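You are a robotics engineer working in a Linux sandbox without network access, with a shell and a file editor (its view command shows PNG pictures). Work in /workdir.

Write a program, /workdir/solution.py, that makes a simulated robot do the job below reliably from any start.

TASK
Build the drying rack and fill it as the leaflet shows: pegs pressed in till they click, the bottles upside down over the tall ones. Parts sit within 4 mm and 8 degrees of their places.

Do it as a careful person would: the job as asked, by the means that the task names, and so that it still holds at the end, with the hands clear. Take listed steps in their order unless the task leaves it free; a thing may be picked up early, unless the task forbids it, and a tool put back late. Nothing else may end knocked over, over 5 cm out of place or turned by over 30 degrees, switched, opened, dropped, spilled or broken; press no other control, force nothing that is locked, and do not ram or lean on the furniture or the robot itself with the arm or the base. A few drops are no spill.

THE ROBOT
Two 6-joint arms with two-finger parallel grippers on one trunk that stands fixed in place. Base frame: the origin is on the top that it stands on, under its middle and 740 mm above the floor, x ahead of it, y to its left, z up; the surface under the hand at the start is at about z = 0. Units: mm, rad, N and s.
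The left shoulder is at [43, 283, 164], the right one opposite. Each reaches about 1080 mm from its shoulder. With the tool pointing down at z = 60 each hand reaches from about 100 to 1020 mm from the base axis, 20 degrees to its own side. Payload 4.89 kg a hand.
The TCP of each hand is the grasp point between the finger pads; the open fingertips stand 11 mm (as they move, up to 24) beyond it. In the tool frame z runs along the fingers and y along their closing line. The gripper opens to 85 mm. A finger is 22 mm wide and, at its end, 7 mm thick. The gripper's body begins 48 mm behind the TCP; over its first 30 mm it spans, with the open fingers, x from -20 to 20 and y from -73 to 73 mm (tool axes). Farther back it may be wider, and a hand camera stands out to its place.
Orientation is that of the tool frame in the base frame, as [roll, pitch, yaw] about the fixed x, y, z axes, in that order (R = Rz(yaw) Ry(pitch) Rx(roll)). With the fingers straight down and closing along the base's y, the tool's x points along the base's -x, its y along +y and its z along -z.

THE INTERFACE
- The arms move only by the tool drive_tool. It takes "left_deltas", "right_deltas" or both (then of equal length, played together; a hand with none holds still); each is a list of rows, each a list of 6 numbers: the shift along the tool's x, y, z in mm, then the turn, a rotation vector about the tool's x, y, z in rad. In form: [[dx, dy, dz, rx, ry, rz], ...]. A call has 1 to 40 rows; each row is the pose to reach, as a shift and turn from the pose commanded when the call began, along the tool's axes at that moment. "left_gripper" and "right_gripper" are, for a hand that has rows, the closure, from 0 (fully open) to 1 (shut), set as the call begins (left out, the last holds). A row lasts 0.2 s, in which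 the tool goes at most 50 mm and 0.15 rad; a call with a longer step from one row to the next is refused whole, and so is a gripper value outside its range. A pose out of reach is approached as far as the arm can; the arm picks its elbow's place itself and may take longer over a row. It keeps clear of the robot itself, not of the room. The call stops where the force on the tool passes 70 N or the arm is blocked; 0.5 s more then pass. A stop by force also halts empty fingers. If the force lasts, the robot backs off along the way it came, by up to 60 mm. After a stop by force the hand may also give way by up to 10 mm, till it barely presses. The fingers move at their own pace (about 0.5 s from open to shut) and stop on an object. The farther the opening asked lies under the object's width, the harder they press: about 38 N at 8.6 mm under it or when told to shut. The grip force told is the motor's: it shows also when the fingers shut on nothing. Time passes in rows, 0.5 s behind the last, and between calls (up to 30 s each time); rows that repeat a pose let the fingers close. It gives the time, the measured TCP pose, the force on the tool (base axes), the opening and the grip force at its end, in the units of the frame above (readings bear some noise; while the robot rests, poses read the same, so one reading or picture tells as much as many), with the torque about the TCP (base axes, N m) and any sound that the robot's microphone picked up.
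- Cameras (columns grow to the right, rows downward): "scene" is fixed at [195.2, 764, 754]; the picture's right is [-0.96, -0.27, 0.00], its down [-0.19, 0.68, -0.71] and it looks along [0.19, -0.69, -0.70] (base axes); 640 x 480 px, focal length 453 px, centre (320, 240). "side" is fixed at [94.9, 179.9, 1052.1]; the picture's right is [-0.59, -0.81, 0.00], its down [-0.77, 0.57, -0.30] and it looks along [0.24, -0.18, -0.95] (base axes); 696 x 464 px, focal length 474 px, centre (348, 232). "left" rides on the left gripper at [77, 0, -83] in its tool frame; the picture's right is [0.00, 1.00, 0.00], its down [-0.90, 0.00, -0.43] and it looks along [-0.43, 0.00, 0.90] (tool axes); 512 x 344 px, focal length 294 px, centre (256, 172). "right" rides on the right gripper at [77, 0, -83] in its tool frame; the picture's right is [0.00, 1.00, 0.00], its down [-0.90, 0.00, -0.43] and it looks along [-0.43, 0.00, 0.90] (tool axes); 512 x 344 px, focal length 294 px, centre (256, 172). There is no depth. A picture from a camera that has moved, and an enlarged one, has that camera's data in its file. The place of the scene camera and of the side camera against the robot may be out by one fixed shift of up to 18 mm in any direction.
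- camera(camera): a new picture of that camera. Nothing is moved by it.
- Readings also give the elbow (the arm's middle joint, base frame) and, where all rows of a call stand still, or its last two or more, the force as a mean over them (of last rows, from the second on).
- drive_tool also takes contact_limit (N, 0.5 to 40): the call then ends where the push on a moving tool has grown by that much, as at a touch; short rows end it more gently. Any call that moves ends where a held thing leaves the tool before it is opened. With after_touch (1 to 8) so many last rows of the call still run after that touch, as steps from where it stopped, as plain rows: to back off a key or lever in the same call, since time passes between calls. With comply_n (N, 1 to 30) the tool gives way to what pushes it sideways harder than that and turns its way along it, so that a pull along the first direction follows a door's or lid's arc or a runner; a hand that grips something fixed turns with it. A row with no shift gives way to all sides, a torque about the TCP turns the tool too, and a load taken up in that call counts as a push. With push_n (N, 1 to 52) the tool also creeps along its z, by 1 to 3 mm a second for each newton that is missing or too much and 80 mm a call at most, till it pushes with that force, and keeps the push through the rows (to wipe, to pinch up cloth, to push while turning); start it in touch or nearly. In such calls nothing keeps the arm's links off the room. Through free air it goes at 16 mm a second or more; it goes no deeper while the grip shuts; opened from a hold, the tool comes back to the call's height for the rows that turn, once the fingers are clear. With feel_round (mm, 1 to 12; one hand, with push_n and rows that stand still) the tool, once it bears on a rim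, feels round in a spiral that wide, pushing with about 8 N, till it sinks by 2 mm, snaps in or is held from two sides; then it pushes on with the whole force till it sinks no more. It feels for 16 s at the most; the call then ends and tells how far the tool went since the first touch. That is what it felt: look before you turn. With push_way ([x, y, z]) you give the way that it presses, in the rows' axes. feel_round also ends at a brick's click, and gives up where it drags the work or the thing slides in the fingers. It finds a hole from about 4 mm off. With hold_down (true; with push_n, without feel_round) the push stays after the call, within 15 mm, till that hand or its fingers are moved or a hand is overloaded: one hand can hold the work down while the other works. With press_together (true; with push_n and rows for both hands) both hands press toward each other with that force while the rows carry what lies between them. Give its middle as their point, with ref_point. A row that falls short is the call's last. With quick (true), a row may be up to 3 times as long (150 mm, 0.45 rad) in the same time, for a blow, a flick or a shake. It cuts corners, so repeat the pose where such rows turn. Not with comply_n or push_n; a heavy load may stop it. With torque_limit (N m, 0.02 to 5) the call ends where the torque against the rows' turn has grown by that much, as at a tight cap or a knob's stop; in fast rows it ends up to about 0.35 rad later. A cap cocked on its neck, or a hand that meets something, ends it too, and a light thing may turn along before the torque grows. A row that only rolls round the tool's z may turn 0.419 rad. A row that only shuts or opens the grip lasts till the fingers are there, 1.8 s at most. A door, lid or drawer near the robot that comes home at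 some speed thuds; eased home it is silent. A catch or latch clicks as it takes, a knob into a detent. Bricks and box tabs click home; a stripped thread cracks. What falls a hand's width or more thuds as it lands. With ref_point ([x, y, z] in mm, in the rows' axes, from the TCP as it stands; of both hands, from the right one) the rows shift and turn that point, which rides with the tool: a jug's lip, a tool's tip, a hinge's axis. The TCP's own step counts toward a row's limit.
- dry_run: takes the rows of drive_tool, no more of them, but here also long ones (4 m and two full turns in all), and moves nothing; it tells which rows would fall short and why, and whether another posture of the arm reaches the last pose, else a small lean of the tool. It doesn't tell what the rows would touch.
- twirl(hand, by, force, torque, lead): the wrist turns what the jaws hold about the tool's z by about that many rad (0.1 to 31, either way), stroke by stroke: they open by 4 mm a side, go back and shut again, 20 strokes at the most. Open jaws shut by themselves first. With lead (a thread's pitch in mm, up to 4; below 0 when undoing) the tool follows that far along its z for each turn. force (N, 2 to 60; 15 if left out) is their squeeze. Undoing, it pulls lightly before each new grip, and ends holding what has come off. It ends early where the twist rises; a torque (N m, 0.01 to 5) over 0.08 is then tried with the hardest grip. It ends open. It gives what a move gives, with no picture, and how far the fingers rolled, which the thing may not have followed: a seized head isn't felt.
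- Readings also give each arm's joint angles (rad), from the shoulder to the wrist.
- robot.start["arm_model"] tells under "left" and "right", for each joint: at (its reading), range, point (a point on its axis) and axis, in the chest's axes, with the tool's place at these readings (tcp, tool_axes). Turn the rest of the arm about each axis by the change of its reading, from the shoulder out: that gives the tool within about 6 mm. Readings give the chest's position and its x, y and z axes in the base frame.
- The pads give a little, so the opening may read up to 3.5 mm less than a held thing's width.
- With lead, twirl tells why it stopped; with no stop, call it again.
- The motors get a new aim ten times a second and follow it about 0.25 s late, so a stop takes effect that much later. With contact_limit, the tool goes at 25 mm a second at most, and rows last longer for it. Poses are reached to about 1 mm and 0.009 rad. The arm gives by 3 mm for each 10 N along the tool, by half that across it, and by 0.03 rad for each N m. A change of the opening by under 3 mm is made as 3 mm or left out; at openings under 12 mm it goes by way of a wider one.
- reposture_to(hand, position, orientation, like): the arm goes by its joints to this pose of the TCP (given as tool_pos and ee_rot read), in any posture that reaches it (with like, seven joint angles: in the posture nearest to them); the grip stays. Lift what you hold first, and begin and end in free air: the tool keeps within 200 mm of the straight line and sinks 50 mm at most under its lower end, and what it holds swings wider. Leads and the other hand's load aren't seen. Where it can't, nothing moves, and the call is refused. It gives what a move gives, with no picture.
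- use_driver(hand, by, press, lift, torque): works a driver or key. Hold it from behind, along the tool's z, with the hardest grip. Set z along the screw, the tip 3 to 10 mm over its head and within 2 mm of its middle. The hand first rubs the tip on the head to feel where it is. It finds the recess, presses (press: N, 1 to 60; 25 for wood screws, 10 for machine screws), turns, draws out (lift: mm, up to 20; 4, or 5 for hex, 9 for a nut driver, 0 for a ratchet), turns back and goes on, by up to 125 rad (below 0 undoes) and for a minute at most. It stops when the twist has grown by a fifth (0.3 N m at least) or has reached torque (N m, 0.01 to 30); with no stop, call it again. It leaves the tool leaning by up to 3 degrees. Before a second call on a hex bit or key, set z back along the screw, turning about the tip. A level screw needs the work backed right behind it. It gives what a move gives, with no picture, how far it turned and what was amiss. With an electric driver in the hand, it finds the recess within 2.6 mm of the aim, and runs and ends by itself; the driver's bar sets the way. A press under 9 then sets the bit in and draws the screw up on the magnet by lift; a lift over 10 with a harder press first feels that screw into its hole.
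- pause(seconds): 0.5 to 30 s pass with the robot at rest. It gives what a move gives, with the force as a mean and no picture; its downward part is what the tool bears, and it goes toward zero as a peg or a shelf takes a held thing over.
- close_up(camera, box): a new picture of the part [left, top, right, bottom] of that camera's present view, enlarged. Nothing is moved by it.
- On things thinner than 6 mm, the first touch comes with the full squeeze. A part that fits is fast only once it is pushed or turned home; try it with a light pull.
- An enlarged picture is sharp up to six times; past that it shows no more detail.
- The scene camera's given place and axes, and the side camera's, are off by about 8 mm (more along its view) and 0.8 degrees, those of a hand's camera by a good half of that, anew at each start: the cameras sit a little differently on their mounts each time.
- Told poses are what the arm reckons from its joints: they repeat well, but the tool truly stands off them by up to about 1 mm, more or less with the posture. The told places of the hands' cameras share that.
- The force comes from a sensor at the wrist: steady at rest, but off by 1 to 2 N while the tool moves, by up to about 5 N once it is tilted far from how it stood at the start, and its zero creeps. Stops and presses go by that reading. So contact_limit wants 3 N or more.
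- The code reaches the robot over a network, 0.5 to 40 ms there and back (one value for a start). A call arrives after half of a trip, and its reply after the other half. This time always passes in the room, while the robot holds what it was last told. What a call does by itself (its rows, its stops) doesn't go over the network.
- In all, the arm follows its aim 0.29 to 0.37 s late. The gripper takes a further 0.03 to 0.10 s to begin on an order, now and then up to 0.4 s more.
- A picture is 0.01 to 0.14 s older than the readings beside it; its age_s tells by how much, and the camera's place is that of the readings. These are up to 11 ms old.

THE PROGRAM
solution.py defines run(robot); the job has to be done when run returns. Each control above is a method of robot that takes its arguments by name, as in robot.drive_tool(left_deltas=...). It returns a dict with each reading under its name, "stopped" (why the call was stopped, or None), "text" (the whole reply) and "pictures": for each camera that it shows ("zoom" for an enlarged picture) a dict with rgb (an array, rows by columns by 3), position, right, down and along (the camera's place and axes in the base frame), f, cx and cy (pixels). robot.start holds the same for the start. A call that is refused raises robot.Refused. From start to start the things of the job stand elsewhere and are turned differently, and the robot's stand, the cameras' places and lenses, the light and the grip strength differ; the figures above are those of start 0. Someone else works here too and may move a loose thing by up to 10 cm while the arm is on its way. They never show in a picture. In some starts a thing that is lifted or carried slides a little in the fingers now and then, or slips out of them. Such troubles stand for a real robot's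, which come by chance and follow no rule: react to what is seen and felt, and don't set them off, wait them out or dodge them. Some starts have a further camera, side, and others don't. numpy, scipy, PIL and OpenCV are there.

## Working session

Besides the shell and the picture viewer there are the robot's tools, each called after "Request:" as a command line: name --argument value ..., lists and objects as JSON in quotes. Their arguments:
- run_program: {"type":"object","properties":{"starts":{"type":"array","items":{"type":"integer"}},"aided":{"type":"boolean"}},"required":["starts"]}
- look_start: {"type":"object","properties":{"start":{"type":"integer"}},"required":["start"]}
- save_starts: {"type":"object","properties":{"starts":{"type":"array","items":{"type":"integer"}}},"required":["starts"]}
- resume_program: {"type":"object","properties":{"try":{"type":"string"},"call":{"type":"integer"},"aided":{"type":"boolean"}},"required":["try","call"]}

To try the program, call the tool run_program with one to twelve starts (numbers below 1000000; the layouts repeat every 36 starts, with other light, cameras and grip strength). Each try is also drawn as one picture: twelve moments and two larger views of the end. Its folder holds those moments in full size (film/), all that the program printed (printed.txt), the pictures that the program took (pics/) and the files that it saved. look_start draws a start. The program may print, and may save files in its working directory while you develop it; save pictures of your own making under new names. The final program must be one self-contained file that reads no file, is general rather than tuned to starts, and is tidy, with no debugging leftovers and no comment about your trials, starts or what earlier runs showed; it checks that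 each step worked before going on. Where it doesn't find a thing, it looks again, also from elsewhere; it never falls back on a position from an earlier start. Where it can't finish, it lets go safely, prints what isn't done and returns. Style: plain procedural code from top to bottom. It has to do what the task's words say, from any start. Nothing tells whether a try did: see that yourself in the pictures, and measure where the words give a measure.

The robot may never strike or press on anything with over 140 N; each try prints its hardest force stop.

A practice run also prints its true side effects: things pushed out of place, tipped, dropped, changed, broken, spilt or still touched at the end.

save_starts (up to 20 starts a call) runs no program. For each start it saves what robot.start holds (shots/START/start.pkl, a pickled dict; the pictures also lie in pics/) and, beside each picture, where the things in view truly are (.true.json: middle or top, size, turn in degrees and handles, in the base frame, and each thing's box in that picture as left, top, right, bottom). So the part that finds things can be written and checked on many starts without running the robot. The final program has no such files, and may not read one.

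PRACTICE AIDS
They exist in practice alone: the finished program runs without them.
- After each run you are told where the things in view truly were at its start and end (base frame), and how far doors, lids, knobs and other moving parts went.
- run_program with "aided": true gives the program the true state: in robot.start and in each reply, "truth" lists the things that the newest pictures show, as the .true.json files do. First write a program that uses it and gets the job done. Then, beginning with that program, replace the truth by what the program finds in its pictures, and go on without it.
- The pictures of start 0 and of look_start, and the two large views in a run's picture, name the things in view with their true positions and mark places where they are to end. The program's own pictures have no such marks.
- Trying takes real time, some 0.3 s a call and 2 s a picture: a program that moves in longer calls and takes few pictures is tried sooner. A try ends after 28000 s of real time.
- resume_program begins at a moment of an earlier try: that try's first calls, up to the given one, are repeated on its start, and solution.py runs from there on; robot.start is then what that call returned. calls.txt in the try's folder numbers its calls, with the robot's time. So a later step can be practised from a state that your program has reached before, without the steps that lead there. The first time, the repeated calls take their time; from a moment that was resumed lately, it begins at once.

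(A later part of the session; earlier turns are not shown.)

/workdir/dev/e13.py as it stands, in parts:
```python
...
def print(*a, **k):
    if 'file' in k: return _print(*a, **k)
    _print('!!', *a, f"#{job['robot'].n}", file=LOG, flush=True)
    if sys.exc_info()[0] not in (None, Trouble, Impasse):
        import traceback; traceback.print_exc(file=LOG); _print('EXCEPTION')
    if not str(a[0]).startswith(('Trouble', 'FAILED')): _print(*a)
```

View /workdir/runs/037_start48/film.png

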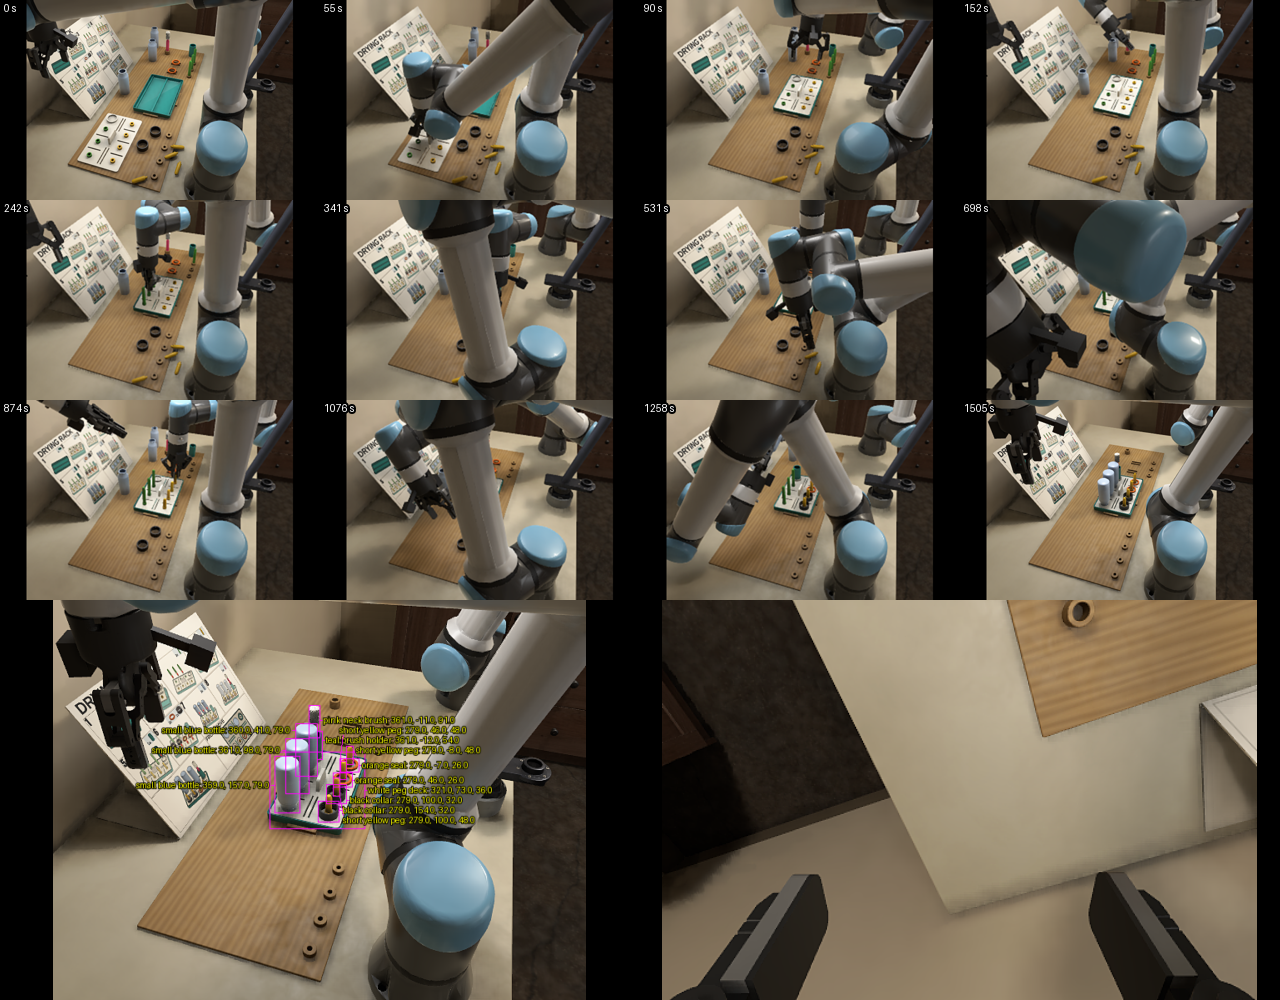

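```bash
cd /workdir && ls runs/037_start48/film; sed -n 44,100p runs/037_start48/log.txt | cut -c1-200
```

```text
00_0s.png
01_55s.png
02_90s.png
03_152s.png
04_242s.png
05_341s.png
06_531s.png
07_698s.png
08_874s.png
09_1076s.png
10_1258s.png
11_1505s.png
   fit take green peg v[26, 29, 31] [229.34 -90.04  50.66] d[-0.4   0.18 -0.11] 0.4deg m0.77 s0.96 
   fit take green peg v[32] [229.42 -90.63  50.99] d[ 0.08 -0.59  0.33] 0.6deg m0.86 s0.94 
   fit take green peg v[26, 29, 31, 32] [229.53 -90.21  50.75] d[ 0.19 -0.17  0.09] 0.2deg m0.77 s0.96 
   close right True err [ 0.25  0.25 -0.65] gap 12.9 grip 38.4 F [1.2, -0.1, 1.5]
put ['right', (40, 84)] #182 t176
   fit check_grip green peg v[33] [360.51 163.73 182.97] d[-0.24 -0.4  -0.08] 0.3deg m0.71 s0.20 
   fit refit_deck deck v[34] [320.76  79.27  23.63] d[ 0.35 -0.3   0.  ] 0.0deg m0.88 s0.50 
   aim [360.37 163.18  73.48] [360.4 163.   98.6] [ 0.8 -0.6  0.4]
   #190 right {'contact_limit': 5.0} pos [360.2 163.1  79.6] F [ 0.7  0.  -0.3] gap 12.9 grip 39.2 | stopped in row 7 (right hand): touch
   #191 right {'push_n': 10} pos [360.3 163.3  79.4] F [-0.8 -2.4  9.7] gap 12.9 grip 38.8 | 
   #192 right {'push_n': 10} pos [360.  162.9  79.4] F [0.8 1.  8.6] gap 12.9 grip 38.9 | 
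   #193 right {'push_n': 14} pos [359.9 162.5  78.7] F [ 1.9  0.3 13.9] gap 12.9 grip 39.0 | 
   #194 right {'push_n': 17} pos [359.7 163.1  77.9] F [ 1.7 -2.1 17.4] gap 12.9 grip 38.1 | 
   #195 right {'push_n': 24} pos [359.9 163.4  73.5] F [ 1.4 -3.3 24.2] gap 12.9 grip 39.2 | heard: snap
   #196 right {'push_n': 14} pos [359.4 163.   73.6] F [ 2.7  1.5 13. ] gap 12.9 grip 39.2 | 
   #197 right {'push_n': 3} pos [357.9 162.3  73.7] F [2.  0.  3.6] gap 12.9 grip 39.1 | 
   let go at [358.02 162.53  66.84] tilt 0.1 lean 0 F [2.0, 0.0, 3.6]
checkpoint 1 call 200 time 200.2
take ['green peg', (40, 26)] #200 t200
  plan green peg [ 229.66 -145.19   50.37] z[-0. -0.  1.] m0.92: right put lean 0 pitch 0 grip [0.  0.  6.2] open 20.2
  scan v35 right {'green peg': 2, 'yellow peg': 4, 'holder': 1, 'collar': 2, 'seal': 2, 'bottle': 3, 'brush': 1}
  plan green peg [ 229.22 -145.27   51.42] z[ 0.01 -0.    1.  ] m0.91: right put lean 0 pitch 0 grip [0.  0.  6.2] open 20.2
  scan v36 right {'green peg': 2, 'yellow peg': 4, 'holder': 1, 'collar': 2, 'seal': 2, 'bottle': 3, 'brush': 1}
   fit take green peg v[37] [ 228.93 -145.47   52.07] d[-0.28 -0.24  0.69] 0.2deg m0.88 s0.96 
   fit take green peg v[30, 35, 37] [ 229.21 -145.28   51.45] d[-0.   -0.05  0.07] 0.1deg m0.90 s1.00 
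   fit take green peg v[38] [ 228.94 -145.51   51.69] d[-0.27 -0.23  0.24] 0.2deg m0.89 s0.94 
   fit take green peg v[30, 35, 37, 38] [ 229.21 -145.31   51.33] d[-0.   -0.03 -0.12] 0.1deg m0.90 s1.00 
   close right True err [0.2  0.34 0.03] gap 12.9 grip 38.6 F [0.9, -0.3, 1.5]
put ['right', (40, 26)] #216 t225
   fit check_grip green peg v[39] [360.01 106.07 182.16] d[-0.24 -0.27 -0.05] 0.4deg m0.73 s0.20 
   fit refit_deck deck v[40] [318.06  77.97  23.63] d[-2.7 -1.3  0. ] 0.0deg m0.89 s0.70 
   aim [357.71 104.14  72.82] [357.9 104.4  98.2] [0.4 0.5 0.6]
   #228 right {'contact_limit': 5.0} pos [358.1 104.5  80.4] F [ 0.8 -0.4  1. ] gap 12.9 grip 38.6 | stopped in row 7 (right hand): touch
   #229 right {'push_n': 10} pos [358.3 104.7  80.4] F [-0.4 -2.1 10. ] gap 12.9 grip 38.6 | 
   #230 right {'push_n': 10} pos [358.1 104.4  79.6] F [0.9 0.9 9.2] gap 12.9 grip 39.0 | 
   #231 right {'push_n': 14} pos [357.8 104.1  78.4] F [-0.5  0.2 13.4] gap 12.9 grip 38.1 | 
   #232 right {'push_n': 17} pos [357.9 103.5  77.8] F [-0.6  1.8 15.7] gap 12.9 grip 38.9 | 
   #233 right {'push_n': 24} pos [358.1 104.1  73.7] F [-2.2  0.4 22.5] gap 12.9 grip 39.2 | heard: snap
   #234 right {'push_n': 14} pos [357.9 103.8  73.8] F [ 1.4  3.3 12.9] gap 12.9 grip 38.7 | 
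   #235 right {'push_n': 3} pos [357.5 102.6  73.6] F [1.3 2.6 4.8] gap 12.9 grip 38.4 | 
   let go at [357.66 102.77  67.41] tilt 0.3 lean 0 F [1.3, 2.6, 4.8]
checkpoint 2 call 238 time 255.0
take ['green peg', (40, -32)] #238 t255
  plan green peg [ 229.38 -200.01   51.54] z[ 0.01 -0.    1.  ] m0.91: right put lean 1 pitch 0 grip [0.  0.  6.2] open 20.2
  scan v41 right {'green peg': 1, 'yellow peg': 4, 'holder': 1, 'collar': 2, 'seal': 2, 'bottle': 3, 'brush': 1}
  plan green peg [ 229.22 -199.96   51.65] z[ 0.01 -0.    1.  ] m0.95: right put lean 0 pitch 0 grip [0.  0.  6.2] open 20.2
  scan v42 right {'green peg': 1, 'yellow peg': 4, 'holder': 1, 'collar': 2, 'seal': 2, 'bottle': 3, 'brush': 1}
   fit take green peg v[43] [ 228.99 -200.78   52.03] d[-0.49 -0.37  1.02] 0.2deg m0.94 s0.96 
   fit take green peg v[36, 41, 43] [ 229.5  -200.26   50.92] d[ 0.03  0.15 -0.09] 0.1deg m0.90 s0.96 
   fit take green peg v[44] [ 228.96 -200.65   51.49] d[-0.54 -0.4   0.57] 0.3deg m0.93 s0.94 
   fit take green peg v[36, 41, 43, 44] [ 229.5  -200.28   50.78] d[-0.   -0.03 -0.14] 0.1deg m0.90 s0.96 
   close right True err [-0.06  0.17  0.57] gap 12.9 grip 38.7 F [0.0, -0.5, 0.8]
put ['right', (40, -32)] #258 t282
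   fit check_grip green peg v[45] [357.82  46.57 183.31] d[-0.14  0.08  0.14] 0.1deg m0.72 s0.18 
   fit refit_deck deck v[46] [317.39  76.78  23.62] d[-0.67 -1.19 -0.01] 0.0deg m0.89 s0.84 
   aim [357.59  45.03  72.25] [357.9  44.7  97.1] [0.4 0.2 0.7]
   #266 right {'contact_limit': 5.0} pos [357.9  44.9  78.2] F [0.3 0.2 0. ] gap 12.9 grip 39.2 | stopped in row 7 (right hand): touch
ctx7: dry_run probe: base keep-out only from z~30..95 (r<=105, lobes), free below -> FEET + way["rise"]=4 + 72 spins when cornered. Tray has play on the board (rotates ~1 deg): never re-anchor fixture rotation.
seal test (run 027, closing along y): depth 2.3..5 below middle, ask 24..27 all held; depth 1.2 or touching rail side -> lost
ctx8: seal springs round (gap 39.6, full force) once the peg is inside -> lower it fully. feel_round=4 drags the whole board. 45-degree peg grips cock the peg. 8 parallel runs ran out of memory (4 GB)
```

```bash
cd /workdir && cat > /tmp/press.py <<'EOF'
import re, glob, numpy as np
np.set_printoptions(suppress=True, precision=2, linewidth=200)
rx = re.compile(r"#(\d+) (left|right) (\{.*?\}) pos \[(.*?)\] F \[(.*?)\]")
rows=[]
for f in sorted(glob.glob('runs/03[67]_*/log.txt')):
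    seq=[]
    for l in open(f):
        if l.startswith('put'): seq=[]
        m=rx.search(l)
        if m:
            seq.append((m[2], eval(m[3]), np.array(m[4].split(),float), np.array(m[5].split(),float), 'snap' in l))
        if 'let go' in l and len(seq)>3 and seq[-1][1].get('push_n')==3 and seq[-2][1].get('push_n')==14:
            h=seq[0][0]; p=seq[0][2]; sh=np.array([60,420 if h=='left' else -420.])
            out=(p[:2]-sh); r=np.linalg.norm(out); out/=r; side=np.array([-out[1],out[0]])*(1 if h=='right' else -1)
            B=np.array([out,side])
            t=seq[0][2]
            rows.append(np.r_[r, seq[-3][1]['push_n'], B@(seq[-3][2]-t)[:2], B@(seq[-2][2]-seq[-3][2])[:2], B@(seq[-1][2]-seq[-2][2])[:2], B@(seq[-1][2]-t)[:2], B@(seq[-3][3]-seq[0][3])[:2], B@(seq[-2][3]-seq[0][3])[:2], B@(seq[-1][3]-seq[0][3])[:2]])
rows=np.array(rows); print(len(rows)); print('r force | snap-touch | ->14 | ->3 | total | Fsnap F14 F3')
print(rows[:40]); print(rows.mean(0)); print(rows.std(0))
EOF
python3 /tmp/press.py; for r in runs/036_* runs/037_*; do echo $r; awk '/^put/{p=0} /check_grip holder/{p=1} p&&/#[0-9]+ (left|right)|refit_deck/{print} /seated holder/{p=0}' $r/log.txt | cut -c1-170; done
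```

```text
85
r force | snap-touch | ->14 | ->3 | total | Fsnap F14 F3
[[656.36  31.    -0.98  -0.5   -0.31   0.18  -2.42   0.11  -3.71  -0.22   1.5    1.89   3.    -0.37   2.27   0.6 ]
 [603.68  31.    -0.35  -0.2   -0.27   0.07  -1.1    0.52  -1.72   0.4   -2.03   1.14   3.61  -0.48   6.59  -0.05]
 [551.28  17.     0.44   0.05   0.08  -0.31  -0.36   0.01   0.16  -0.25  -3.53  -0.24  -1.74   1.98   2.75  -0.03]
 [339.29  17.     0.83  -1.    -0.02   0.5   -1.06   0.81  -0.26   0.31  -1.62   2.43  -1.65  -0.2    2.11  -1.76]
 [382.9   31.    -3.05  -0.14  -0.14   0.03  -0.23   0.33  -3.41   0.22   1.04  -1.71   4.52  -3.09   4.9   -4.89]
 [516.63  24.    -0.61   0.39  -0.14  -0.17  -1.71  -1.08  -2.46  -0.86   0.42   2.04   3.03   1.55   1.35   0.92]
 [468.94  24.     0.14  -0.27   0.13   0.18  -0.54   0.17  -0.27   0.09  -1.71   0.47  -0.43  -1.79   0.87  -1.91]
 [570.04  24.     0.49  -0.4    0.03   0.14  -1.89   1.53  -1.37   1.27  -3.66  -1.68  -0.71  -2.09   0.61  -0.8 ]
 [520.54  31.    -1.03   0.25  -0.42   0.07  -1.29   0.44  -2.74   0.77  -0.24  -1.75   4.24  -0.81   1.89  -1.12]
 [559.36  24.    -0.41   0.09  -0.16   0.25  -1.28  -0.22  -1.86   0.13  -0.96   1.52   2.04  -1.55   1.84  -2.74]
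 [526.12  38.     0.61  -0.38   0.04  -0.09  -0.13   0.05   0.52  -0.42  -3.76  -3.11  -0.42  -2.49   1.92  -3.3 ]
 [476.02  31.    -0.4    0.36   0.     0.    -1.12   0.67  -1.52   1.02  -1.42  -2.06   2.47  -3.35   4.98  -4.54]
 [515.26  31.     0.59   0.16  -0.27  -0.13  -1.75  -0.03  -1.43   0.    -3.42   2.17   1.78   0.92   0.16   0.62]
 [559.09  24.     0.68  -0.58   0.01   0.22  -0.94   0.69  -0.25   0.33  -3.57   3.05   1.22  -0.57   3.42  -1.92]
 [570.08  24.     0.57  -0.35  -0.19   0.12  -1.71   1.06  -1.33   0.82  -3.61  -1.77   1.53  -2.47   0.25  -0.79]
 [519.88  17.     0.5   -0.02   0.     0.    -1.58  -0.01  -1.08  -0.03   0.46   0.57   0.11   0.2    1.7   -0.15]
 [560.5   31.     0.93  -0.36  -0.28   0.06  -2.51   0.78  -1.85   0.49  -2.91  -1.01   3.96  -0.46   3.44  -1.14]
 [419.66  17.     0.34   0.21  -0.36  -0.57  -0.33   0.15  -0.34  -0.21  -1.29   0.4    0.52   0.89   1.77  -0.81]
 [466.46  31.    -0.89  -0.46  -0.18  -0.09  -0.54  -0.05  -1.6   -0.61  -0.21   1.92   2.44   1.16   2.71  -1.3 ]
 [514.41  24.     0.45  -0.01  -0.04   0.09  -1.18  -0.54  -0.78  -0.47  -1.96   0.42   0.57  -0.51   2.96  -1.17]
 [386.1   17.     0.53   0.11  -0.47  -0.2   -0.58  -0.03  -0.53  -0.11  -1.    -0.67   1.11   0.86   2.75  -0.32]
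 [701.09  24.     0.76   0.03  -0.45   0.01  -1.2    0.2   -0.89   0.24  -1.28  -1.5    3.65  -1.14   0.5    0.35]
 [648.22  17.     0.13   0.18  -0.04  -0.13  -0.27   0.08  -0.18   0.13  -2.14  -0.44   0.3    0.94   0.16   0.99]
 [597.67  24.     0.51  -0.28  -0.15   0.26  -1.26   0.77  -0.9    0.75  -2.58   0.46   1.99  -1.62   0.74  -1.07]
 [665.33  24.     1.08  -0.05  -0.18  -0.38  -0.7    0.18   0.19  -0.25  -1.53   0.74   0.1    1.84   0.41   0.04]
 [614.04  31.     0.46  -0.36  -0.35   0.08  -0.51   0.77  -0.4    0.49  -2.72   2.93   3.25   0.17   5.22   0.91]
 [563.77  17.     0.29  -0.42  -0.17   0.15  -0.26   0.11  -0.15  -0.17  -1.23   3.17  -0.03   0.85   3.45   0.05]
 [432.52  24.    -0.1    0.17  -0.19   0.12  -0.73   0.26  -1.02   0.56   1.37  -0.36   2.13  -1.07   1.13  -0.15]
 [569.61  17.     0.33  -0.15   0.07  -0.31  -1.27   1.09  -0.87   0.64  -3.87  -0.41  -2.06   0.84   1.26   0.43]
 [520.87  31.     0.39  -0.21  -0.06   0.08  -1.46   0.68  -1.12   0.55  -2.22  -1.19   1.71  -1.73   1.53  -2.35]
 [558.99  31.    -1.46   0.26  -0.52   0.26  -0.49   0.4   -2.47   0.92  -0.11  -2.08   3.54  -1.31   2.74  -2.29]
 [418.87  31.    -1.01  -0.26  -0.22  -0.02  -1.22   0.09  -2.45  -0.19  -0.58   0.58   2.9   -0.94   5.79  -4.22]
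 [480.26  24.    -0.63   0.13   0.13  -0.04  -1.3   -0.09  -1.79  -0.01  -0.23   1.56   0.89   0.     2.86  -0.57]
 [432.29  24.     0.66   0.26  -0.14   0.04  -1.93  -0.66  -1.41  -0.36  -3.12   3.39   0.29   1.09   2.97  -0.13]
 [385.34  24.     0.59  -0.33  -0.25   0.19  -1.14   0.43  -0.81   0.3   -1.65   1.9    1.75  -0.62   2.8   -0.03]
 [613.18  17.     0.64  -0.33   0.04   0.14  -1.15   0.62  -0.47   0.42  -2.94  -0.28  -1.04  -1.62   1.19  -0.48]
 [563.11  24.     0.52  -0.26  -0.12  -0.19  -1.02   1.25  -0.62   0.79  -2.21  -1.74   1.89   0.     1.55  -1.15]
 [513.63  31.     1.27   2.01  -0.06   0.08  -0.14   0.02   1.07   2.11  -2.97  -1.87   2.16  -2.51   5.12  -3.22]
 [575.64  24.    -0.24   0.33  -0.22   0.02  -1.28  -0.3   -1.75   0.05   1.04  -0.98   1.88  -1.18   1.42  -1.91]
 [410.24  10.    -0.01  -0.36   0.12   0.19  -0.26   0.43  -0.16   0.26   0.99   1.44   0.77  -1.05   1.78  -0.78]]
[525.13  24.74   0.07  -0.05  -0.14   0.    -0.96   0.3   -1.03   0.26  -1.71   0.44   1.24  -0.14   2.1   -0.6 ]
[78.09  6.79  0.75  0.56  0.18  0.16  0.59  0.46  0.92  0.62  1.77  1.52  2.1   1.37  1.71  1.29]
runs/036_start36
   fit refit_deck deck v[98] [316.84  77.54  23.53] d[ 0.49 -0.95  0.01] 0.0deg m0.87 s0.41 
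   #584 left {'contact_limit': 5.0} pos [357.8  -7.5  59.6] F [-0.4 -0.5  1.2] gap 31.6 grip 24.9 | stopped in row 7 (left hand): touch
   fit refit_deck deck v[99] [316.87  77.2   23.53] d[ 0.03 -0.33  0.  ] 0.0deg m0.80 s0.42 
runs/036_start37
   fit refit_deck deck v[85] [316.58 -20.43  23.44] d[-0.19 -0.62  0.01] 0.0deg m0.82 s0.71 
   #529 right {'contact_limit': 5.0} pos [ 358.9 -106.    59.6] F [-1.3 -0.2  1.7] gap 33.3 grip 32.0 | stopped in row 7 (right hand): touch
   fit refit_deck deck v[86] [316.77 -20.44  23.45] d[ 0.19 -0.    0.01] 0.0deg m0.80 s0.70 
runs/036_start39
   fit refit_deck deck v[97] [317.11 -19.07  23.52] d[-0.   -0.25  0.  ] 0.0deg m0.79 s0.68 
   #578 right {'contact_limit': 5.0} pos [ 360.3 -104.6   58.5] F [0.1 1.6 1.9] gap 32.0 grip 30.9 | stopped in row 7 (right hand): touch
   fit refit_deck deck v[98] [317.1  -18.98  23.52] d[-0.01  0.1   0.  ] 0.0deg m0.78 s0.69 
runs/036_start40
   fit refit_deck deck v[90] [320.38 129.09  23.69] d[-0.47  1.29  0.  ] 0.0deg m0.85 s0.51 
   #554 left {'contact_limit': 5.0} pos [360.3  43.7  58.9] F [ 0.4 -0.1  0.5] gap 32.0 grip 24.9 | stopped in row 7 (left hand): touch
   fit refit_deck deck v[91] [320.8  128.93  23.69] d[ 0.42 -0.17  0.  ] 0.0deg m0.82 s0.51 
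runs/036_start41
   fit refit_deck deck v[96] [318.3  -21.16  23.63] d[ 0.13 -1.06  0.  ] 0.0deg m0.83 s0.66 
   #595 right {'contact_limit': 5.0} pos [ 360.8 -103.5   61.6] F [1.7 0.5 0.1] gap 32.0 grip 24.6 | stopped in row 7 (right hand): touch
   #596 right {'push_n': 10, 'feel_round': 4} pos [ 358.8 -107.2   58.5] F [ 4.8 -4.3  8.1] gap 31.6 grip 24.4 | the right tool went since the first touch: [-2.2, -3.7, -
   #597 right {'push_n': 3} pos [ 358.7 -106.7   58.5] F [ 5.9 -2.7  2.3] gap 31.6 grip 24.7 | 
   fit refit_deck deck v[97] [317.88 -24.79  23.64] d[-0.42 -3.62  0.01] 0.0deg m0.78 s0.61 
runs/036_start42
   fit refit_deck deck v[102] [317.07  32.53  23.62] d[-0.02 -0.03  0.  ] 0.0deg m0.86 s0.46 
   #632 left {'contact_limit': 5.0} pos [356.7 -52.8  66.3] F [-0.4 -0.2 -0.7] gap 33.2 grip 27.6 | stopped in row 7 (left hand): touch
   #633 left {'push_n': 10, 'feel_round': 4} pos [357.  -53.7  60.1] F [ 1.3 -0.2  6.2] gap 33.2 grip 27.2 | the left tool went since the first touch: [0.0, -1.0, -0.2]
   #634 left {'push_n': 3} pos [356.1 -53.4  60.1] F [-0.5 -0.5  2.8] gap 33.2 grip 27.4 | 
   fit refit_deck deck v[103] [316.82  32.21  23.62] d[-0.25 -0.32  0.  ] 0.0deg m0.84 s0.46 
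runs/037_start43
   fit refit_deck deck v[119] [267.66 -22.04  23.67] d[-1.08  0.38  0.  ] 0.0deg m0.77 s0.71 
   #732 right {'contact_limit': 5.0} pos [ 309.7 -105.5   59.5] F [0.8 0.  0.5] gap 32.4 grip 38.8 | stopped in row 7 (right hand): touch
   fit refit_deck deck v[120] [267.54 -21.98  23.67] d[-0.12  0.06  0.  ] 0.0deg m0.79 s0.70 
runs/037_start44
   fit refit_deck deck v[97] [319.94 -19.85  23.47] d[-0.    1.57  0.01] 0.0deg m0.80 s0.66 
   #592 right {'contact_limit': 5.0} pos [ 362.4 -105.8   58.4] F [-0.5 -0.3  0.4] gap 32.0 grip 21.7 | stopped in row 7 (right hand): touch
   fit refit_deck deck v[98] [319.74 -20.22  23.48] d[-0.2  -0.37  0.  ] 0.0deg m0.80 s0.70 
runs/037_start45
   fit refit_deck deck v[102] [318.23  82.56  23.58] d[0.79 0.7  0.  ] 0.0deg m0.70 s0.48 
   #611 right {'contact_limit': 5.0} pos [358.2  -2.4  59.6] F [0.6 0.6 1.4] gap 32.8 grip 41.6 | stopped in row 7 (right hand): touch
   fit refit_deck deck v[103] [318.35  82.75  23.58] d[0.12 0.19 0.01] 0.0deg m0.80 s0.58 
runs/037_start48
   fit refit_deck deck v[118] [317.52  75.91  23.58] d[ 0.62 -0.6  -0.01] 0.0deg m0.82 s0.48 
   #678 left {'contact_limit': 5.0} pos [356.9  -8.4  65.6] F [ 0.   0.6 -0.8] gap 32.3 grip 23.4 | stopped in row 7 (left hand): touch
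   #679 left {'push_n': 10} pos [357.   -8.9  63.1] F [-2.5  5.6 10.9] gap 32.3 grip 23.2 | 
   #680 left {'push_n': 3} pos [356.8  -9.   63.2] F [0.7 4.3 3.5] gap 32.3 grip 23.8 | 
   #681 left {'push_n': 10, 'feel_round': 4} pos [360.7 -11.7  58.5] F [3.4 5.6 8.1] gap 31.6 grip 20.8 | the left tool went since the first touch: [3.8, -2.7, -4.7]
   #682 left {'push_n': 3} pos [360.2 -12.2  58.6] F [2.1 3.4 3.2] gap 31.6 grip 20.8 | 
   fit refit_deck deck v[119] [320.59  71.99  23.57] d[ 3.07 -3.92 -0.01] 0.0deg m0.73 s0.41 
runs/037_start49
   fit refit_deck deck v[91] [317.59  78.35  23.54] d[-0.36  1.21 -0.  ] 0.0deg m0.87 s0.34 
   #544 left {'contact_limit': 5.0} pos [359.3  -6.5  61.4] F [-0.5 -0.7  1.2] gap 31.6 grip 29.3 | stopped in row 7 (left hand): touch
   fit refit_deck deck v[92] [317.88  77.99  23.54] d[ 0.29 -0.36  0.  ] 0.0deg m0.79 s0.36 
runs/037_start54
   fit refit_deck deck v[101] [318.15  27.14  23.55] d[ 0.54  0.04 -0.  ] 0.0deg m0.83 s0.46 
   #597 left {'contact_limit': 5.0} pos [357.9 -58.2  60.2] F [0.  0.6 0.5] gap 32.8 grip 35.9 | stopped in row 7 (left hand): touch
   fit refit_deck deck v[102] [317.9   27.11  23.55] d[-0.25 -0.03 -0.  ] 0.0deg m0.80 s0.46 
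```

```bash
cd /workdir && for r in runs/02[89]_* runs/03*; do [ -f $r/log.txt ] || continue; awk -v r=$r '/^put|^take|^lay|^hand/{p=0} /check_grip (holder|deck)/{p=1; k=$3} p&&/contact_limit/{last=$0} p&&/push_n/{if(last){print r, k; print last; last=""}; print}' $r/log.txt | cut -c1-180; done | head -90
```

```text
runs/029_start2 holder
   #655 right {'contact_limit': 5.0} pos [364.9 -59.5  65.4] F [ 0.5 -1.7  0.7] gap 32.8 grip 25.0 | stopped in row 7 (right hand): touch
   #656 right {'push_n': 10, 'feel_round': 4} pos [365.1 -58.5  59.1] F [-1.5 -0.2  9.4] gap 32.8 grip 24.9 | the right tool went since the first touch: [0.1, 1.0, -0.3]
   #657 right {'push_n': 3} pos [364.9 -59.   59.2] F [ 0.7 -1.1  1.7] gap 32.8 grip 23.9 | 
runs/029_start7 deck
   #605 left {'contact_limit': 5.0} pos [267.9 -19.3  64.7] F [ 0.7 -0.4 -1.6] gap 8.0 grip 31.7 | stopped in row 8 (left hand): touch
   #606 left {'push_n': 10, 'feel_round': 4} pos [264.9 -23.6  58.1] F [ 0.9 -0.2 -1.6] gap 8.0 grip 31.8 | the left tool went since the first touch: [-3.3, -4.1, -5.5] / stopped i
   #607 left {'push_n': 3} pos [265.3 -24.1  58. ] F [0.1 0.4 4.6] gap 8.0 grip 31.6 | 
runs/029_start7 deck
   #665 left {'contact_limit': 5.0} pos [268.1 -20.4  64.7] F [ 1.   0.3 -1.3] gap 8.0 grip 31.1 | stopped in row 8 (left hand): touch
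   #666 left {'push_n': 10, 'feel_round': 4} pos [270.7 -22.8  56.2] F [ 0.5 -0.6  1. ] gap 8.0 grip 32.2 | the left tool went since the first touch: [2.7, -2.5, -8.3] / stopped in
   #667 left {'push_n': 3} pos [270.7 -23.   56.2] F [0.  0.4 2.3] gap 8.0 grip 32.0 | 
runs/029_start7 deck
   #724 left {'contact_limit': 5.0} pos [268.2 -20.7  65.7] F [ 0.9 -0.4 -1.7] gap 8.0 grip 32.4 | stopped in row 8 (left hand): touch
   #725 left {'push_n': 10, 'feel_round': 4} pos [271.7 -20.3  57.2] F [ 0.6  0.3 -1.7] gap 8.0 grip 31.5 | the left tool went since the first touch: [3.3, 0.2, -8.3] / stopped in 
   #726 left {'push_n': 3} pos [271.7 -20.5  57.1] F [0.1 0.4 3.1] gap 8.0 grip 31.5 | 
runs/029_start7 deck
   #792 right {'contact_limit': 5.0} pos [267.6 -19.5  63.6] F [ 0.2 -0.7 -0.9] gap 8.0 grip 31.8 | stopped in row 8 (right hand): touch
   #793 right {'push_n': 10, 'feel_round': 4} pos [271.1 -21.3  61.2] F [0.  8.9 6.1] gap 8.3 grip 31.5 | the right tool went since the first touch: [3.2, -1.8, -1.4]
   #794 right {'push_n': 3} pos [271.1 -22.3  61.4] F [-0.3  6.8  1.6] gap 8.3 grip 31.7 | 
runs/029_start7 deck
   #807 right {'contact_limit': 5.0} pos [267.8 -19.8  64. ] F [ 0.2 -1.  -1.8] gap 8.0 grip 31.9 | stopped in row 8 (right hand): touch
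   #808 right {'push_n': 10, 'feel_round': 4} pos [268.1 -18.7  57.2] F [-0.2 -1.  -0.6] gap 8.0 grip 31.3 | the right tool went since the first touch: [-0.1, 0.9, -5.4] / stopped 
   #809 right {'push_n': 3} pos [268.4 -18.3  57.2] F [ 0.7 -1.6  1.8] gap 8.0 grip 31.4 | 
runs/029_start7 deck
   #895 left {'contact_limit': 5.0} pos [268.5 -20.6  64.1] F [ 0.5 -0.2 -1.9] gap 8.0 grip 31.6 | stopped in row 8 (left hand): touch
   #896 left {'push_n': 10, 'feel_round': 4} pos [272.  -20.7  61.3] F [ 0.5 -1.5  2.5] gap 8.3 grip 32.0 | the left tool went since the first touch: [3.0, 0.0, -1.5]
   #897 left {'push_n': 3} pos [271.8 -20.5  62.2] F [1.2 0.2 2.2] gap 8.0 grip 31.7 | 
runs/029_start7 deck
   #910 left {'contact_limit': 5.0} pos [268.3 -20.6  63.9] F [ 0.9 -0.3 -1.1] gap 8.0 grip 31.9 | stopped in row 8 (left hand): touch
   #911 left {'push_n': 10, 'feel_round': 4} pos [272.  -18.4  60.6] F [ 2.2 -1.5  5.9] gap 8.3 grip 32.3 | the left tool went since the first touch: [3.0, 2.2, -1.8]
   #912 left {'push_n': 3} pos [271.2 -18.4  61.3] F [0.2 0.5 3.5] gap 8.0 grip 32.0 | 
runs/031_start9 holder
   #575 right {'contact_limit': 5.0} pos [358.2  -5.   66.7] F [0.3 0.7 1.2] gap 32.4 grip 34.3 | stopped in row 7 (right hand): touch
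   #576 right {'push_n': 10, 'feel_round': 4} pos [357.8  -5.1  58.5] F [-2.3 -0.1 10.3] gap 32.1 grip 32.8 | the right tool went since the first touch: [-0.7, -0.9, -0.3]
   #577 right {'push_n': 3} pos [358.6  -5.6  58.7] F [-0.1  0.4  3.1] gap 32.1 grip 32.1 | 
runs/032_start10 holder
   #531 right {'contact_limit': 5.0} pos [ 360.4 -208.7   63.1] F [0.2 0.1 0.8] gap 32.3 grip 33.4 | stopped in row 7 (right hand): touch
   #532 right {'push_n': 10, 'feel_round': 4} pos [ 360.2 -210.3   59.4] F [3.2 4.1 4.8] gap 32.3 grip 33.8 | the right tool went since the first touch: [-0.2, -1.7, -3.6]
   #533 right {'push_n': 3} pos [ 359.3 -210.7   59.3] F [1.7 1.2 2.6] gap 32.3 grip 33.7 | 
runs/034_start29 deck
   #115 left {'contact_limit': 5.0} pos [317.9 -20.5  62.9] F [ 0.1  0.3 -1.2] gap 8.0 grip 32.7 | stopped in row 8 (left hand): touch
   #116 left {'push_n': 10, 'feel_round': 4} pos [315.4 -19.8  56.5] F [0.6 0.8 1.1] gap 8.0 grip 33.2 | the left tool went since the first touch: [-1.8, 0.6, -5.0] / stopped in ro
   #117 left {'push_n': 3} pos [315.4 -20.1  56.5] F [-0.5  2.   5.6] gap 8.0 grip 32.5 | 
runs/036_start41 holder
   #595 right {'contact_limit': 5.0} pos [ 360.8 -103.5   61.6] F [1.7 0.5 0.1] gap 32.0 grip 24.6 | stopped in row 7 (right hand): touch
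   #596 right {'push_n': 10, 'feel_round': 4} pos [ 358.8 -107.2   58.5] F [ 4.8 -4.3  8.1] gap 31.6 grip 24.4 | the right tool went since the first touch: [-2.2, -3.7, -0.2]
   #597 right {'push_n': 3} pos [ 358.7 -106.7   58.5] F [ 5.9 -2.7  2.3] gap 31.6 grip 24.7 | 
runs/036_start42 holder
   #632 left {'contact_limit': 5.0} pos [356.7 -52.8  66.3] F [-0.4 -0.2 -0.7] gap 33.2 grip 27.6 | stopped in row 7 (left hand): touch
   #633 left {'push_n': 10, 'feel_round': 4} pos [357.  -53.7  60.1] F [ 1.3 -0.2  6.2] gap 33.2 grip 27.2 | the left tool went since the first touch: [0.0, -1.0, -0.2]
   #634 left {'push_n': 3} pos [356.1 -53.4  60.1] F [-0.5 -0.5  2.8] gap 33.2 grip 27.4 | 
runs/037_start48 holder
   #678 left {'contact_limit': 5.0} pos [356.9  -8.4  65.6] F [ 0.   0.6 -0.8] gap 32.3 grip 23.4 | stopped in row 7 (left hand): touch
   #679 left {'push_n': 10} pos [357.   -8.9  63.1] F [-2.5  5.6 10.9] gap 32.3 grip 23.2 | 
   #680 left {'push_n': 3} pos [356.8  -9.   63.2] F [0.7 4.3 3.5] gap 32.3 grip 23.8 | 
   #681 left {'push_n': 10, 'feel_round': 4} pos [360.7 -11.7  58.5] F [3.4 5.6 8.1] gap 31.6 grip 20.8 | the left tool went since the first touch: [3.8, -2.7, -4.7]
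   #682 left {'push_n': 3} pos [360.2 -12.2  58.6] F [2.1 3.4 3.2] gap 31.6 grip 20.8 | 
```

```bash
cd /workdir && for r in runs/036* runs/037*; do grep -B5 -A6 "'feel_round': 2" $r/log.txt | grep -v "fit\|let go" | sed 's/gap.*|//' | cut -c1-150 | sed "s/^/${r:9} /"; done | head -110
```

```text
start36    aim [275.37 103.84  71.23] [275.  104.2  96.3] [-0.3 -0.3  0.6]
start36    #405 left {'contact_limit': 5.0} pos [275.5 103.5  78.7] F [-0.7  0.4  0.7]  stopped in row 6 (left hand): touch
start36    #406 left {'push_n': 10} pos [275.6 103.3  78.8] F [-2.7  1.5  9.5]  
start36    #407 left {'push_n': 10} pos [275.6 103.9  78.3] F [-1.2 -1.  10.8]  
start36    #408 left {'push_n': 14} pos [274.8 104.3  77.9] F [ 1.  -1.2 15.3]  
start36    #409 left {'push_n': 10, 'feel_round': 2} pos [273.8 104.9  77.8] F [ 0.  -3.5  7. ]  the left tool went since the first touch: [-1.3, 0.7, 0.0]
start36    #410 left {'push_n': 3} pos [273.6 106.   77.7] F [ 1.  -2.1  2.9]  
start36    #411 left {'push_n': 20} pos [274.2 105.8  76.5] F [-3.  -0.4 19.4]  
start36    #412 left {'push_n': 3} pos [273.9 105.8  76.6] F [ 2.  -1.8  3. ]  
start36    #413 left {'push_n': 17} pos [273.7 106.   76.5] F [ 0.7 -2.2 15.8]  
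start36    #414 left {'push_n': 24} pos [273.9 106.   75.8] F [-1.  -0.9 24.3]  
start36    #415 left {'push_n': 31} pos [273.9 106.1  72. ] F [ 1.3  0.5 30. ]  heard: snap
start37    aim [275.1   59.82  79.05] [275.2  60.1 104.3] [-0.9  0.4  0.8]
start37    #320 right {'contact_limit': 5.0} pos [275.2  60.1  87. ] F [-0.2  0.6  0.1]  stopped in row 6 (right hand): touch
start37    #321 right {'push_n': 10} pos [275.5  60.6  86.7] F [ 0.5 -0.4  9.5]  
start37    #322 right {'push_n': 10} pos [275.6  60.3  86.7] F [-0.7  1.5  9.3]  
start37    #323 right {'push_n': 14} pos [275.7  60.3  86.7] F [-1.2  0.5 14.2]  
start37    #324 right {'push_n': 10, 'feel_round': 2} pos [276.   61.5  85.7] F [-2.2 -0.6  7.5]  the right tool went since the first touch: [0.5, 1.3, -0.8]
start37    #325 right {'push_n': 3} pos [276.3  61.   85.7] F [-0.8  0.2  3.2]  
start37    #326 right {'push_n': 20} pos [277.5  62.1  84.6] F [-0.7 -0.2 18.4]  
start37    #327 right {'push_n': 3} pos [276.8  61.1  84.6] F [2.8 1.2 3.6]  
start37    #328 right {'push_n': 17} pos [276.8  61.3  84.5] F [ 1.4 -1.2 16.4]  
start37    #329 right {'push_n': 24} pos [276.6  60.9  83.7] F [ 1.4  0.7 22.7]  
start37    #330 right {'push_n': 31} pos [276.8  61.4  81. ] F [ 3.   0.3 27.9]  
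start41    aim [275.46  61.3   80.04] [275.3  61.  104.8] [-0.3  0.2 -0.2]
start41    #336 left {'contact_limit': 5.0} pos [275.3  60.7  86.7] F [-0.4  0.   0. ]  stopped in row 7 (left hand): touch
start41    #337 left {'push_n': 10} pos [275.5  60.4  86.4] F [-2.   0.8 10.4]  
start41    #338 left {'push_n': 10} pos [275.4  60.6  86.3] F [-0.3 -0.4 10.1]  
start41    #339 left {'push_n': 14} pos [274.9  60.7  86. ] F [ 0.9  0.6 14.6]  
start41    #340 left {'push_n': 10, 'feel_round': 2} pos [274.2  61.4  85.8] F [ 1.  -2.8  6.4]  the left tool went since the first touch: [-0.6, 0.9, -0.2]
start41    #341 left {'push_n': 3} pos [274.5  62.2  86. ] F [ 1.5 -1.1  4.4]  
start41    #342 left {'push_n': 20} pos [274.5  61.9  84.7] F [ 0.2  1.5 19.8]  
start41    #343 left {'push_n': 3} pos [274.3  62.   84.8] F [ 3.1 -0.6  3.6]  
start41    #344 left {'push_n': 17} pos [274.6  62.   84.7] F [-1.   1.  17.6]  
start41    #345 left {'push_n': 24} pos [274.6  62.2  84.1] F [-0.1  0.1 23.8]  
start41    #346 left {'push_n': 31} pos [275.   61.7  80.1] F [-1.2  0.2 30.1]  heard: snap
start42    aim [357.82  -2.12  72.88] [357.1  -2.2  98.4] [-1.   0.1  0.1]
start42    #295 right {'contact_limit': 5.0} pos [358.2  -1.8  79.8] F [-0.7 -0.2  0.9]  stopped in row 7 (right hand): touch
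start42    #296 right {'push_n': 10} pos [358.2  -1.7  79.4] F [-2.3 -1.2  9.1]  
start42    #297 right {'push_n': 10} pos [358.1  -1.8  79.3] F [-0.7  1.2  9.6]  
start42    #298 right {'push_n': 14} pos [357.7  -1.7  79.1] F [ 1.1 -0.4 13.9]  
start42    #299 right {'push_n': 10, 'feel_round': 2} pos [357.2  -0.2  78.9] F [ 0.5 -3.5  9.7]  the right tool went since the first touch: [-0.7, 1.4, -0.2]
start42    #300 right {'push_n': 3} pos [356.9   0.3  78.9] F [2.1 0.6 2.3]  
start42    #301 right {'push_n': 20} pos [357.    0.4  77.4] F [-1.4 -2.5 19.9]  
start42    #302 right {'push_n': 3} pos [356.9   0.3  77.5] F [2.  0.5 2.6]  
start42    #303 right {'push_n': 17} pos [357.    0.4  77.4] F [-1.2 -2.2 18. ]  
start42    #304 right {'push_n': 24} pos [357.2   0.3  77. ] F [-1.9 -2.8 22.6]  
start42    #305 right {'push_n': 31} pos [357.3   0.4  72.9] F [-0.9 -3.7 30.6]  heard: snap
start42 --
start42    aim [275.2    3.97  79.71] [275.1   4.5 105.2] [-0.3 -0.3  0. ]
start42    #491 left {'contact_limit': 5.0} pos [275.4   4.2  86.8] F [-0.3 -0.8  0.3]  stopped in row 7 (left hand): touch
start42    #492 left {'push_n': 10} pos [275.7   3.8  86.7] F [-2.4  1.4 11. ]  
start42    #493 left {'push_n': 10} pos [275.1   4.2  86.5] F [ 1.4 -2.7  8.6]  
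start42    #494 left {'push_n': 14} pos [275.3   4.5  86.3] F [-1.1 -2.7 13.9]  
start42    #495 left {'push_n': 10, 'feel_round': 2} pos [275.6   5.5  84.5] F [-2.9 -1.  10. ]  the left tool went since the first touch: [0.4, 0.7, -1.8]
start42    #496 left {'push_n': 3} pos [275.9   6.   84.6] F [-1.3 -0.4  5.1]  
start42    #497 left {'push_n': 20} pos [276.3   5.7  84.1] F [-2.8  0.2 19.7]  
start42    #498 left {'push_n': 3} pos [276.2   5.9  84.2] F [ 0.1 -3.2  1.9]  
start42    #499 left {'push_n': 17} pos [276.3   5.6  84. ] F [-2.  -1.  17.9]  
start42    #500 left {'push_n': 24} pos [275.9   5.7  83.3] F [-0.5 -0.6 22.6]  
start42    #501 left {'push_n': 31} pos [276.1   5.7  76.7] F [-3.5 -0.6 26.2]  heard: snap
start44    aim [276.59  62.72  79.46] [276.9  62.9 104.4] [-0.4 -0.3  0. ]
start44    #349 right {'contact_limit': 5.0} pos [277.2  63.5  86.8] F [-0.2 -0.2  0.3]  stopped in row 7 (right hand): touch
start44    #350 right {'push_n': 10} pos [277.1  63.4  86.2] F [-2.  -0.3 10.2]  
start44    #351 right {'push_n': 10} pos [276.8  63.5  86.2] F [ 0.1 -0.8  9.9]  
start44    #352 right {'push_n': 14} pos [276.8  63.7  85.9] F [ 0.1 -1.6 14. ]  
start44    #353 right {'push_n': 10, 'feel_round': 2} pos [277.4  65.   84.7] F [-2.3 -0.1  9.2]  the right tool went since the first touch: [0.6, 1.3, -1.4]
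start44    #354 right {'push_n': 3} pos [277.8  64.1  84.6] F [-1.2  0.   2.2]  
start44    #355 right {'push_n': 20} pos [278.3  66.2  83.5] F [-2.9  2.8 18.7]  
start44    #356 right {'push_n': 3} pos [277.8  63.   84.1] F [0.3 3.4 4.4]  
start44    #357 right {'push_n': 17} pos [278.2  63.6  83.7] F [-2.3 -0.1 16.1]  
start44    #358 right {'push_n': 24} pos [278.1  65.3  82.6] F [-0.9  1.2 22.8]  
start44    #359 right {'push_n': 31} pos [278.3  65.8  77.7] F [-2.3  4.1 28.3]  
start44 --
start44    aim [277.05   4.11  80.33] [277.2   4.  105.3] [-0.4 -0.3  0.4]
start44    #434 left {'contact_limit': 5.0} pos [277.2   3.8  87.3] F [-0.7 -0.2  0.6]  stopped in row 7 (left hand): touch
start44    #435 left {'push_n': 10} pos [277.2   4.   87.2] F [-1.8 -0.5 10.4]  
start44    #436 left {'push_n': 10} pos [276.8   3.8  87.1] F [ 0.9  0.5 10.4]  
start44    #437 left {'push_n': 14} pos [277.    3.8  86.9] F [-0.9  0.7 13.1]  
start44    #438 left {'push_n': 10, 'feel_round': 2} pos [278.2   5.   85.7] F [-3.6  0.9  8.1]  the left tool went since the first touch: [0.9, 1.3, -1.0]
start44    #439 left {'push_n': 3} pos [278.7   5.   85.8] F [-2.1  0.2  3.4]  
start44    #440 left {'push_n': 20} pos [279.    4.7  84.8] F [-3.   1.9 20.1]  
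start44    #441 left {'push_n': 3} pos [278.8   5.   84.9] F [ 0.2 -1.   2.9]  
start44    #442 left {'push_n': 17} pos [278.9   5.   84.8] F [-1.4  0.5 15.9]  
start44    #443 left {'push_n': 24} pos [279.1   4.8  84.3] F [-3.3  1.8 23.7]  
start44    #444 left {'push_n': 31} pos [278.9   4.7  79.1] F [-4.9  1.1 26.7]  
start45    aim [276.78 104.71  80.13] [276.7 104.2 104.8] [-0.3  0.5  0. ]
start45    #401 left {'contact_limit': 5.0} pos [277.5 104.5  87.4] F [ 0.   0.  -0.2]  stopped in row 7 (left hand): touch
start45    #402 left {'push_n': 10} pos [277.4 104.4  87.1] F [-0.2  1.  10.3]  
start45    #403 left {'push_n': 10} pos [277.4 104.4  87. ] F [ 0.1  0.9 10.2]  
start45    #404 left {'push_n': 14} pos [277.6 104.7  86.9] F [-0.8 -0.7 13.6]  
start45    #405 left {'push_n': 10, 'feel_round': 2} pos [276.3 105.4  86.2] F [-1.4 -3.4 10.1]  the left tool went since the first touch: [-1.2, 0.8, -0.6]
start45    #406 left {'push_n': 3} pos [276.1 106.6  86.4] F [-0.5 -1.6  3. ]  
start45    #407 left {'push_n': 20} pos [276.1 106.4  85.3] F [-2.3 -0.3 19. ]  
start45    #408 left {'push_n': 3} pos [276.4 106.9  85.3] F [-0.6 -1.8  2.8]  
start45    #409 left {'push_n': 17} pos [276.6 106.4  85.1] F [-2.4  1.8 16.7]  
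start45    #410 left {'push_n': 24} pos [276.5 106.2  84.5] F [-2.5  0.1 23.5]  
start45    #411 left {'push_n': 31} pos [276.2 106.5  80.8] F [-2.7  1.3 31.6]  heard: snap
start48    aim [275.18  50.55  79.45] [275.4  50.8 104.6] [0.7 0.  0.6]
start48    #467 right {'contact_limit': 5.0} pos [275.4  51.2  86. ] F [1.6 0.3 0.7]  stopped in row 7 (right hand): touch
start48    #468 right {'push_n': 10} pos [275.4  51.3  85.8] F [-0.7 -2.1 10.7]  
start48    #469 right {'push_n': 10} pos [275.3  50.9  85.8] F [0.8 0.4 9.9]  
start48    #470 right {'push_n': 14} pos [275.1  50.8  85.3] F [ 2.1  0.5 12.8]  
start48    #471 right {'push_n': 10, 'feel_round': 2} pos [275.2  51.4  82.7] F [-2.   0.4  9.4]  the right tool went since the first touch: [0.3, 0.8, -2.5]
start48    #472 right {'push_n': 3} pos [275.4  51.3  82.7] F [ 0.3 -0.2  3. ]  
start48    #473 right {'push_n': 20} pos [275.8  51.3  79.2] F [-0.9 -0.2 16. ]  heard: snap
start48    #474 right {'push_n': 3} pos [275.3  51.4  79.2] F [ 1.7 -0.2  3. ]  
start48    #475 right {'push_n': 14} pos [275.3  51.4  79.2] F [ 0.8 -1.9 12.8]  
start48    #476 right {'push_n': 3} pos [275.3  51.3  79.2] F [ 0.4 -0.3  3.4]  
start49    aim [275.74 104.6   77.98] [276.1 104.7 102.7] [-0.2  1.2  0.7]
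```

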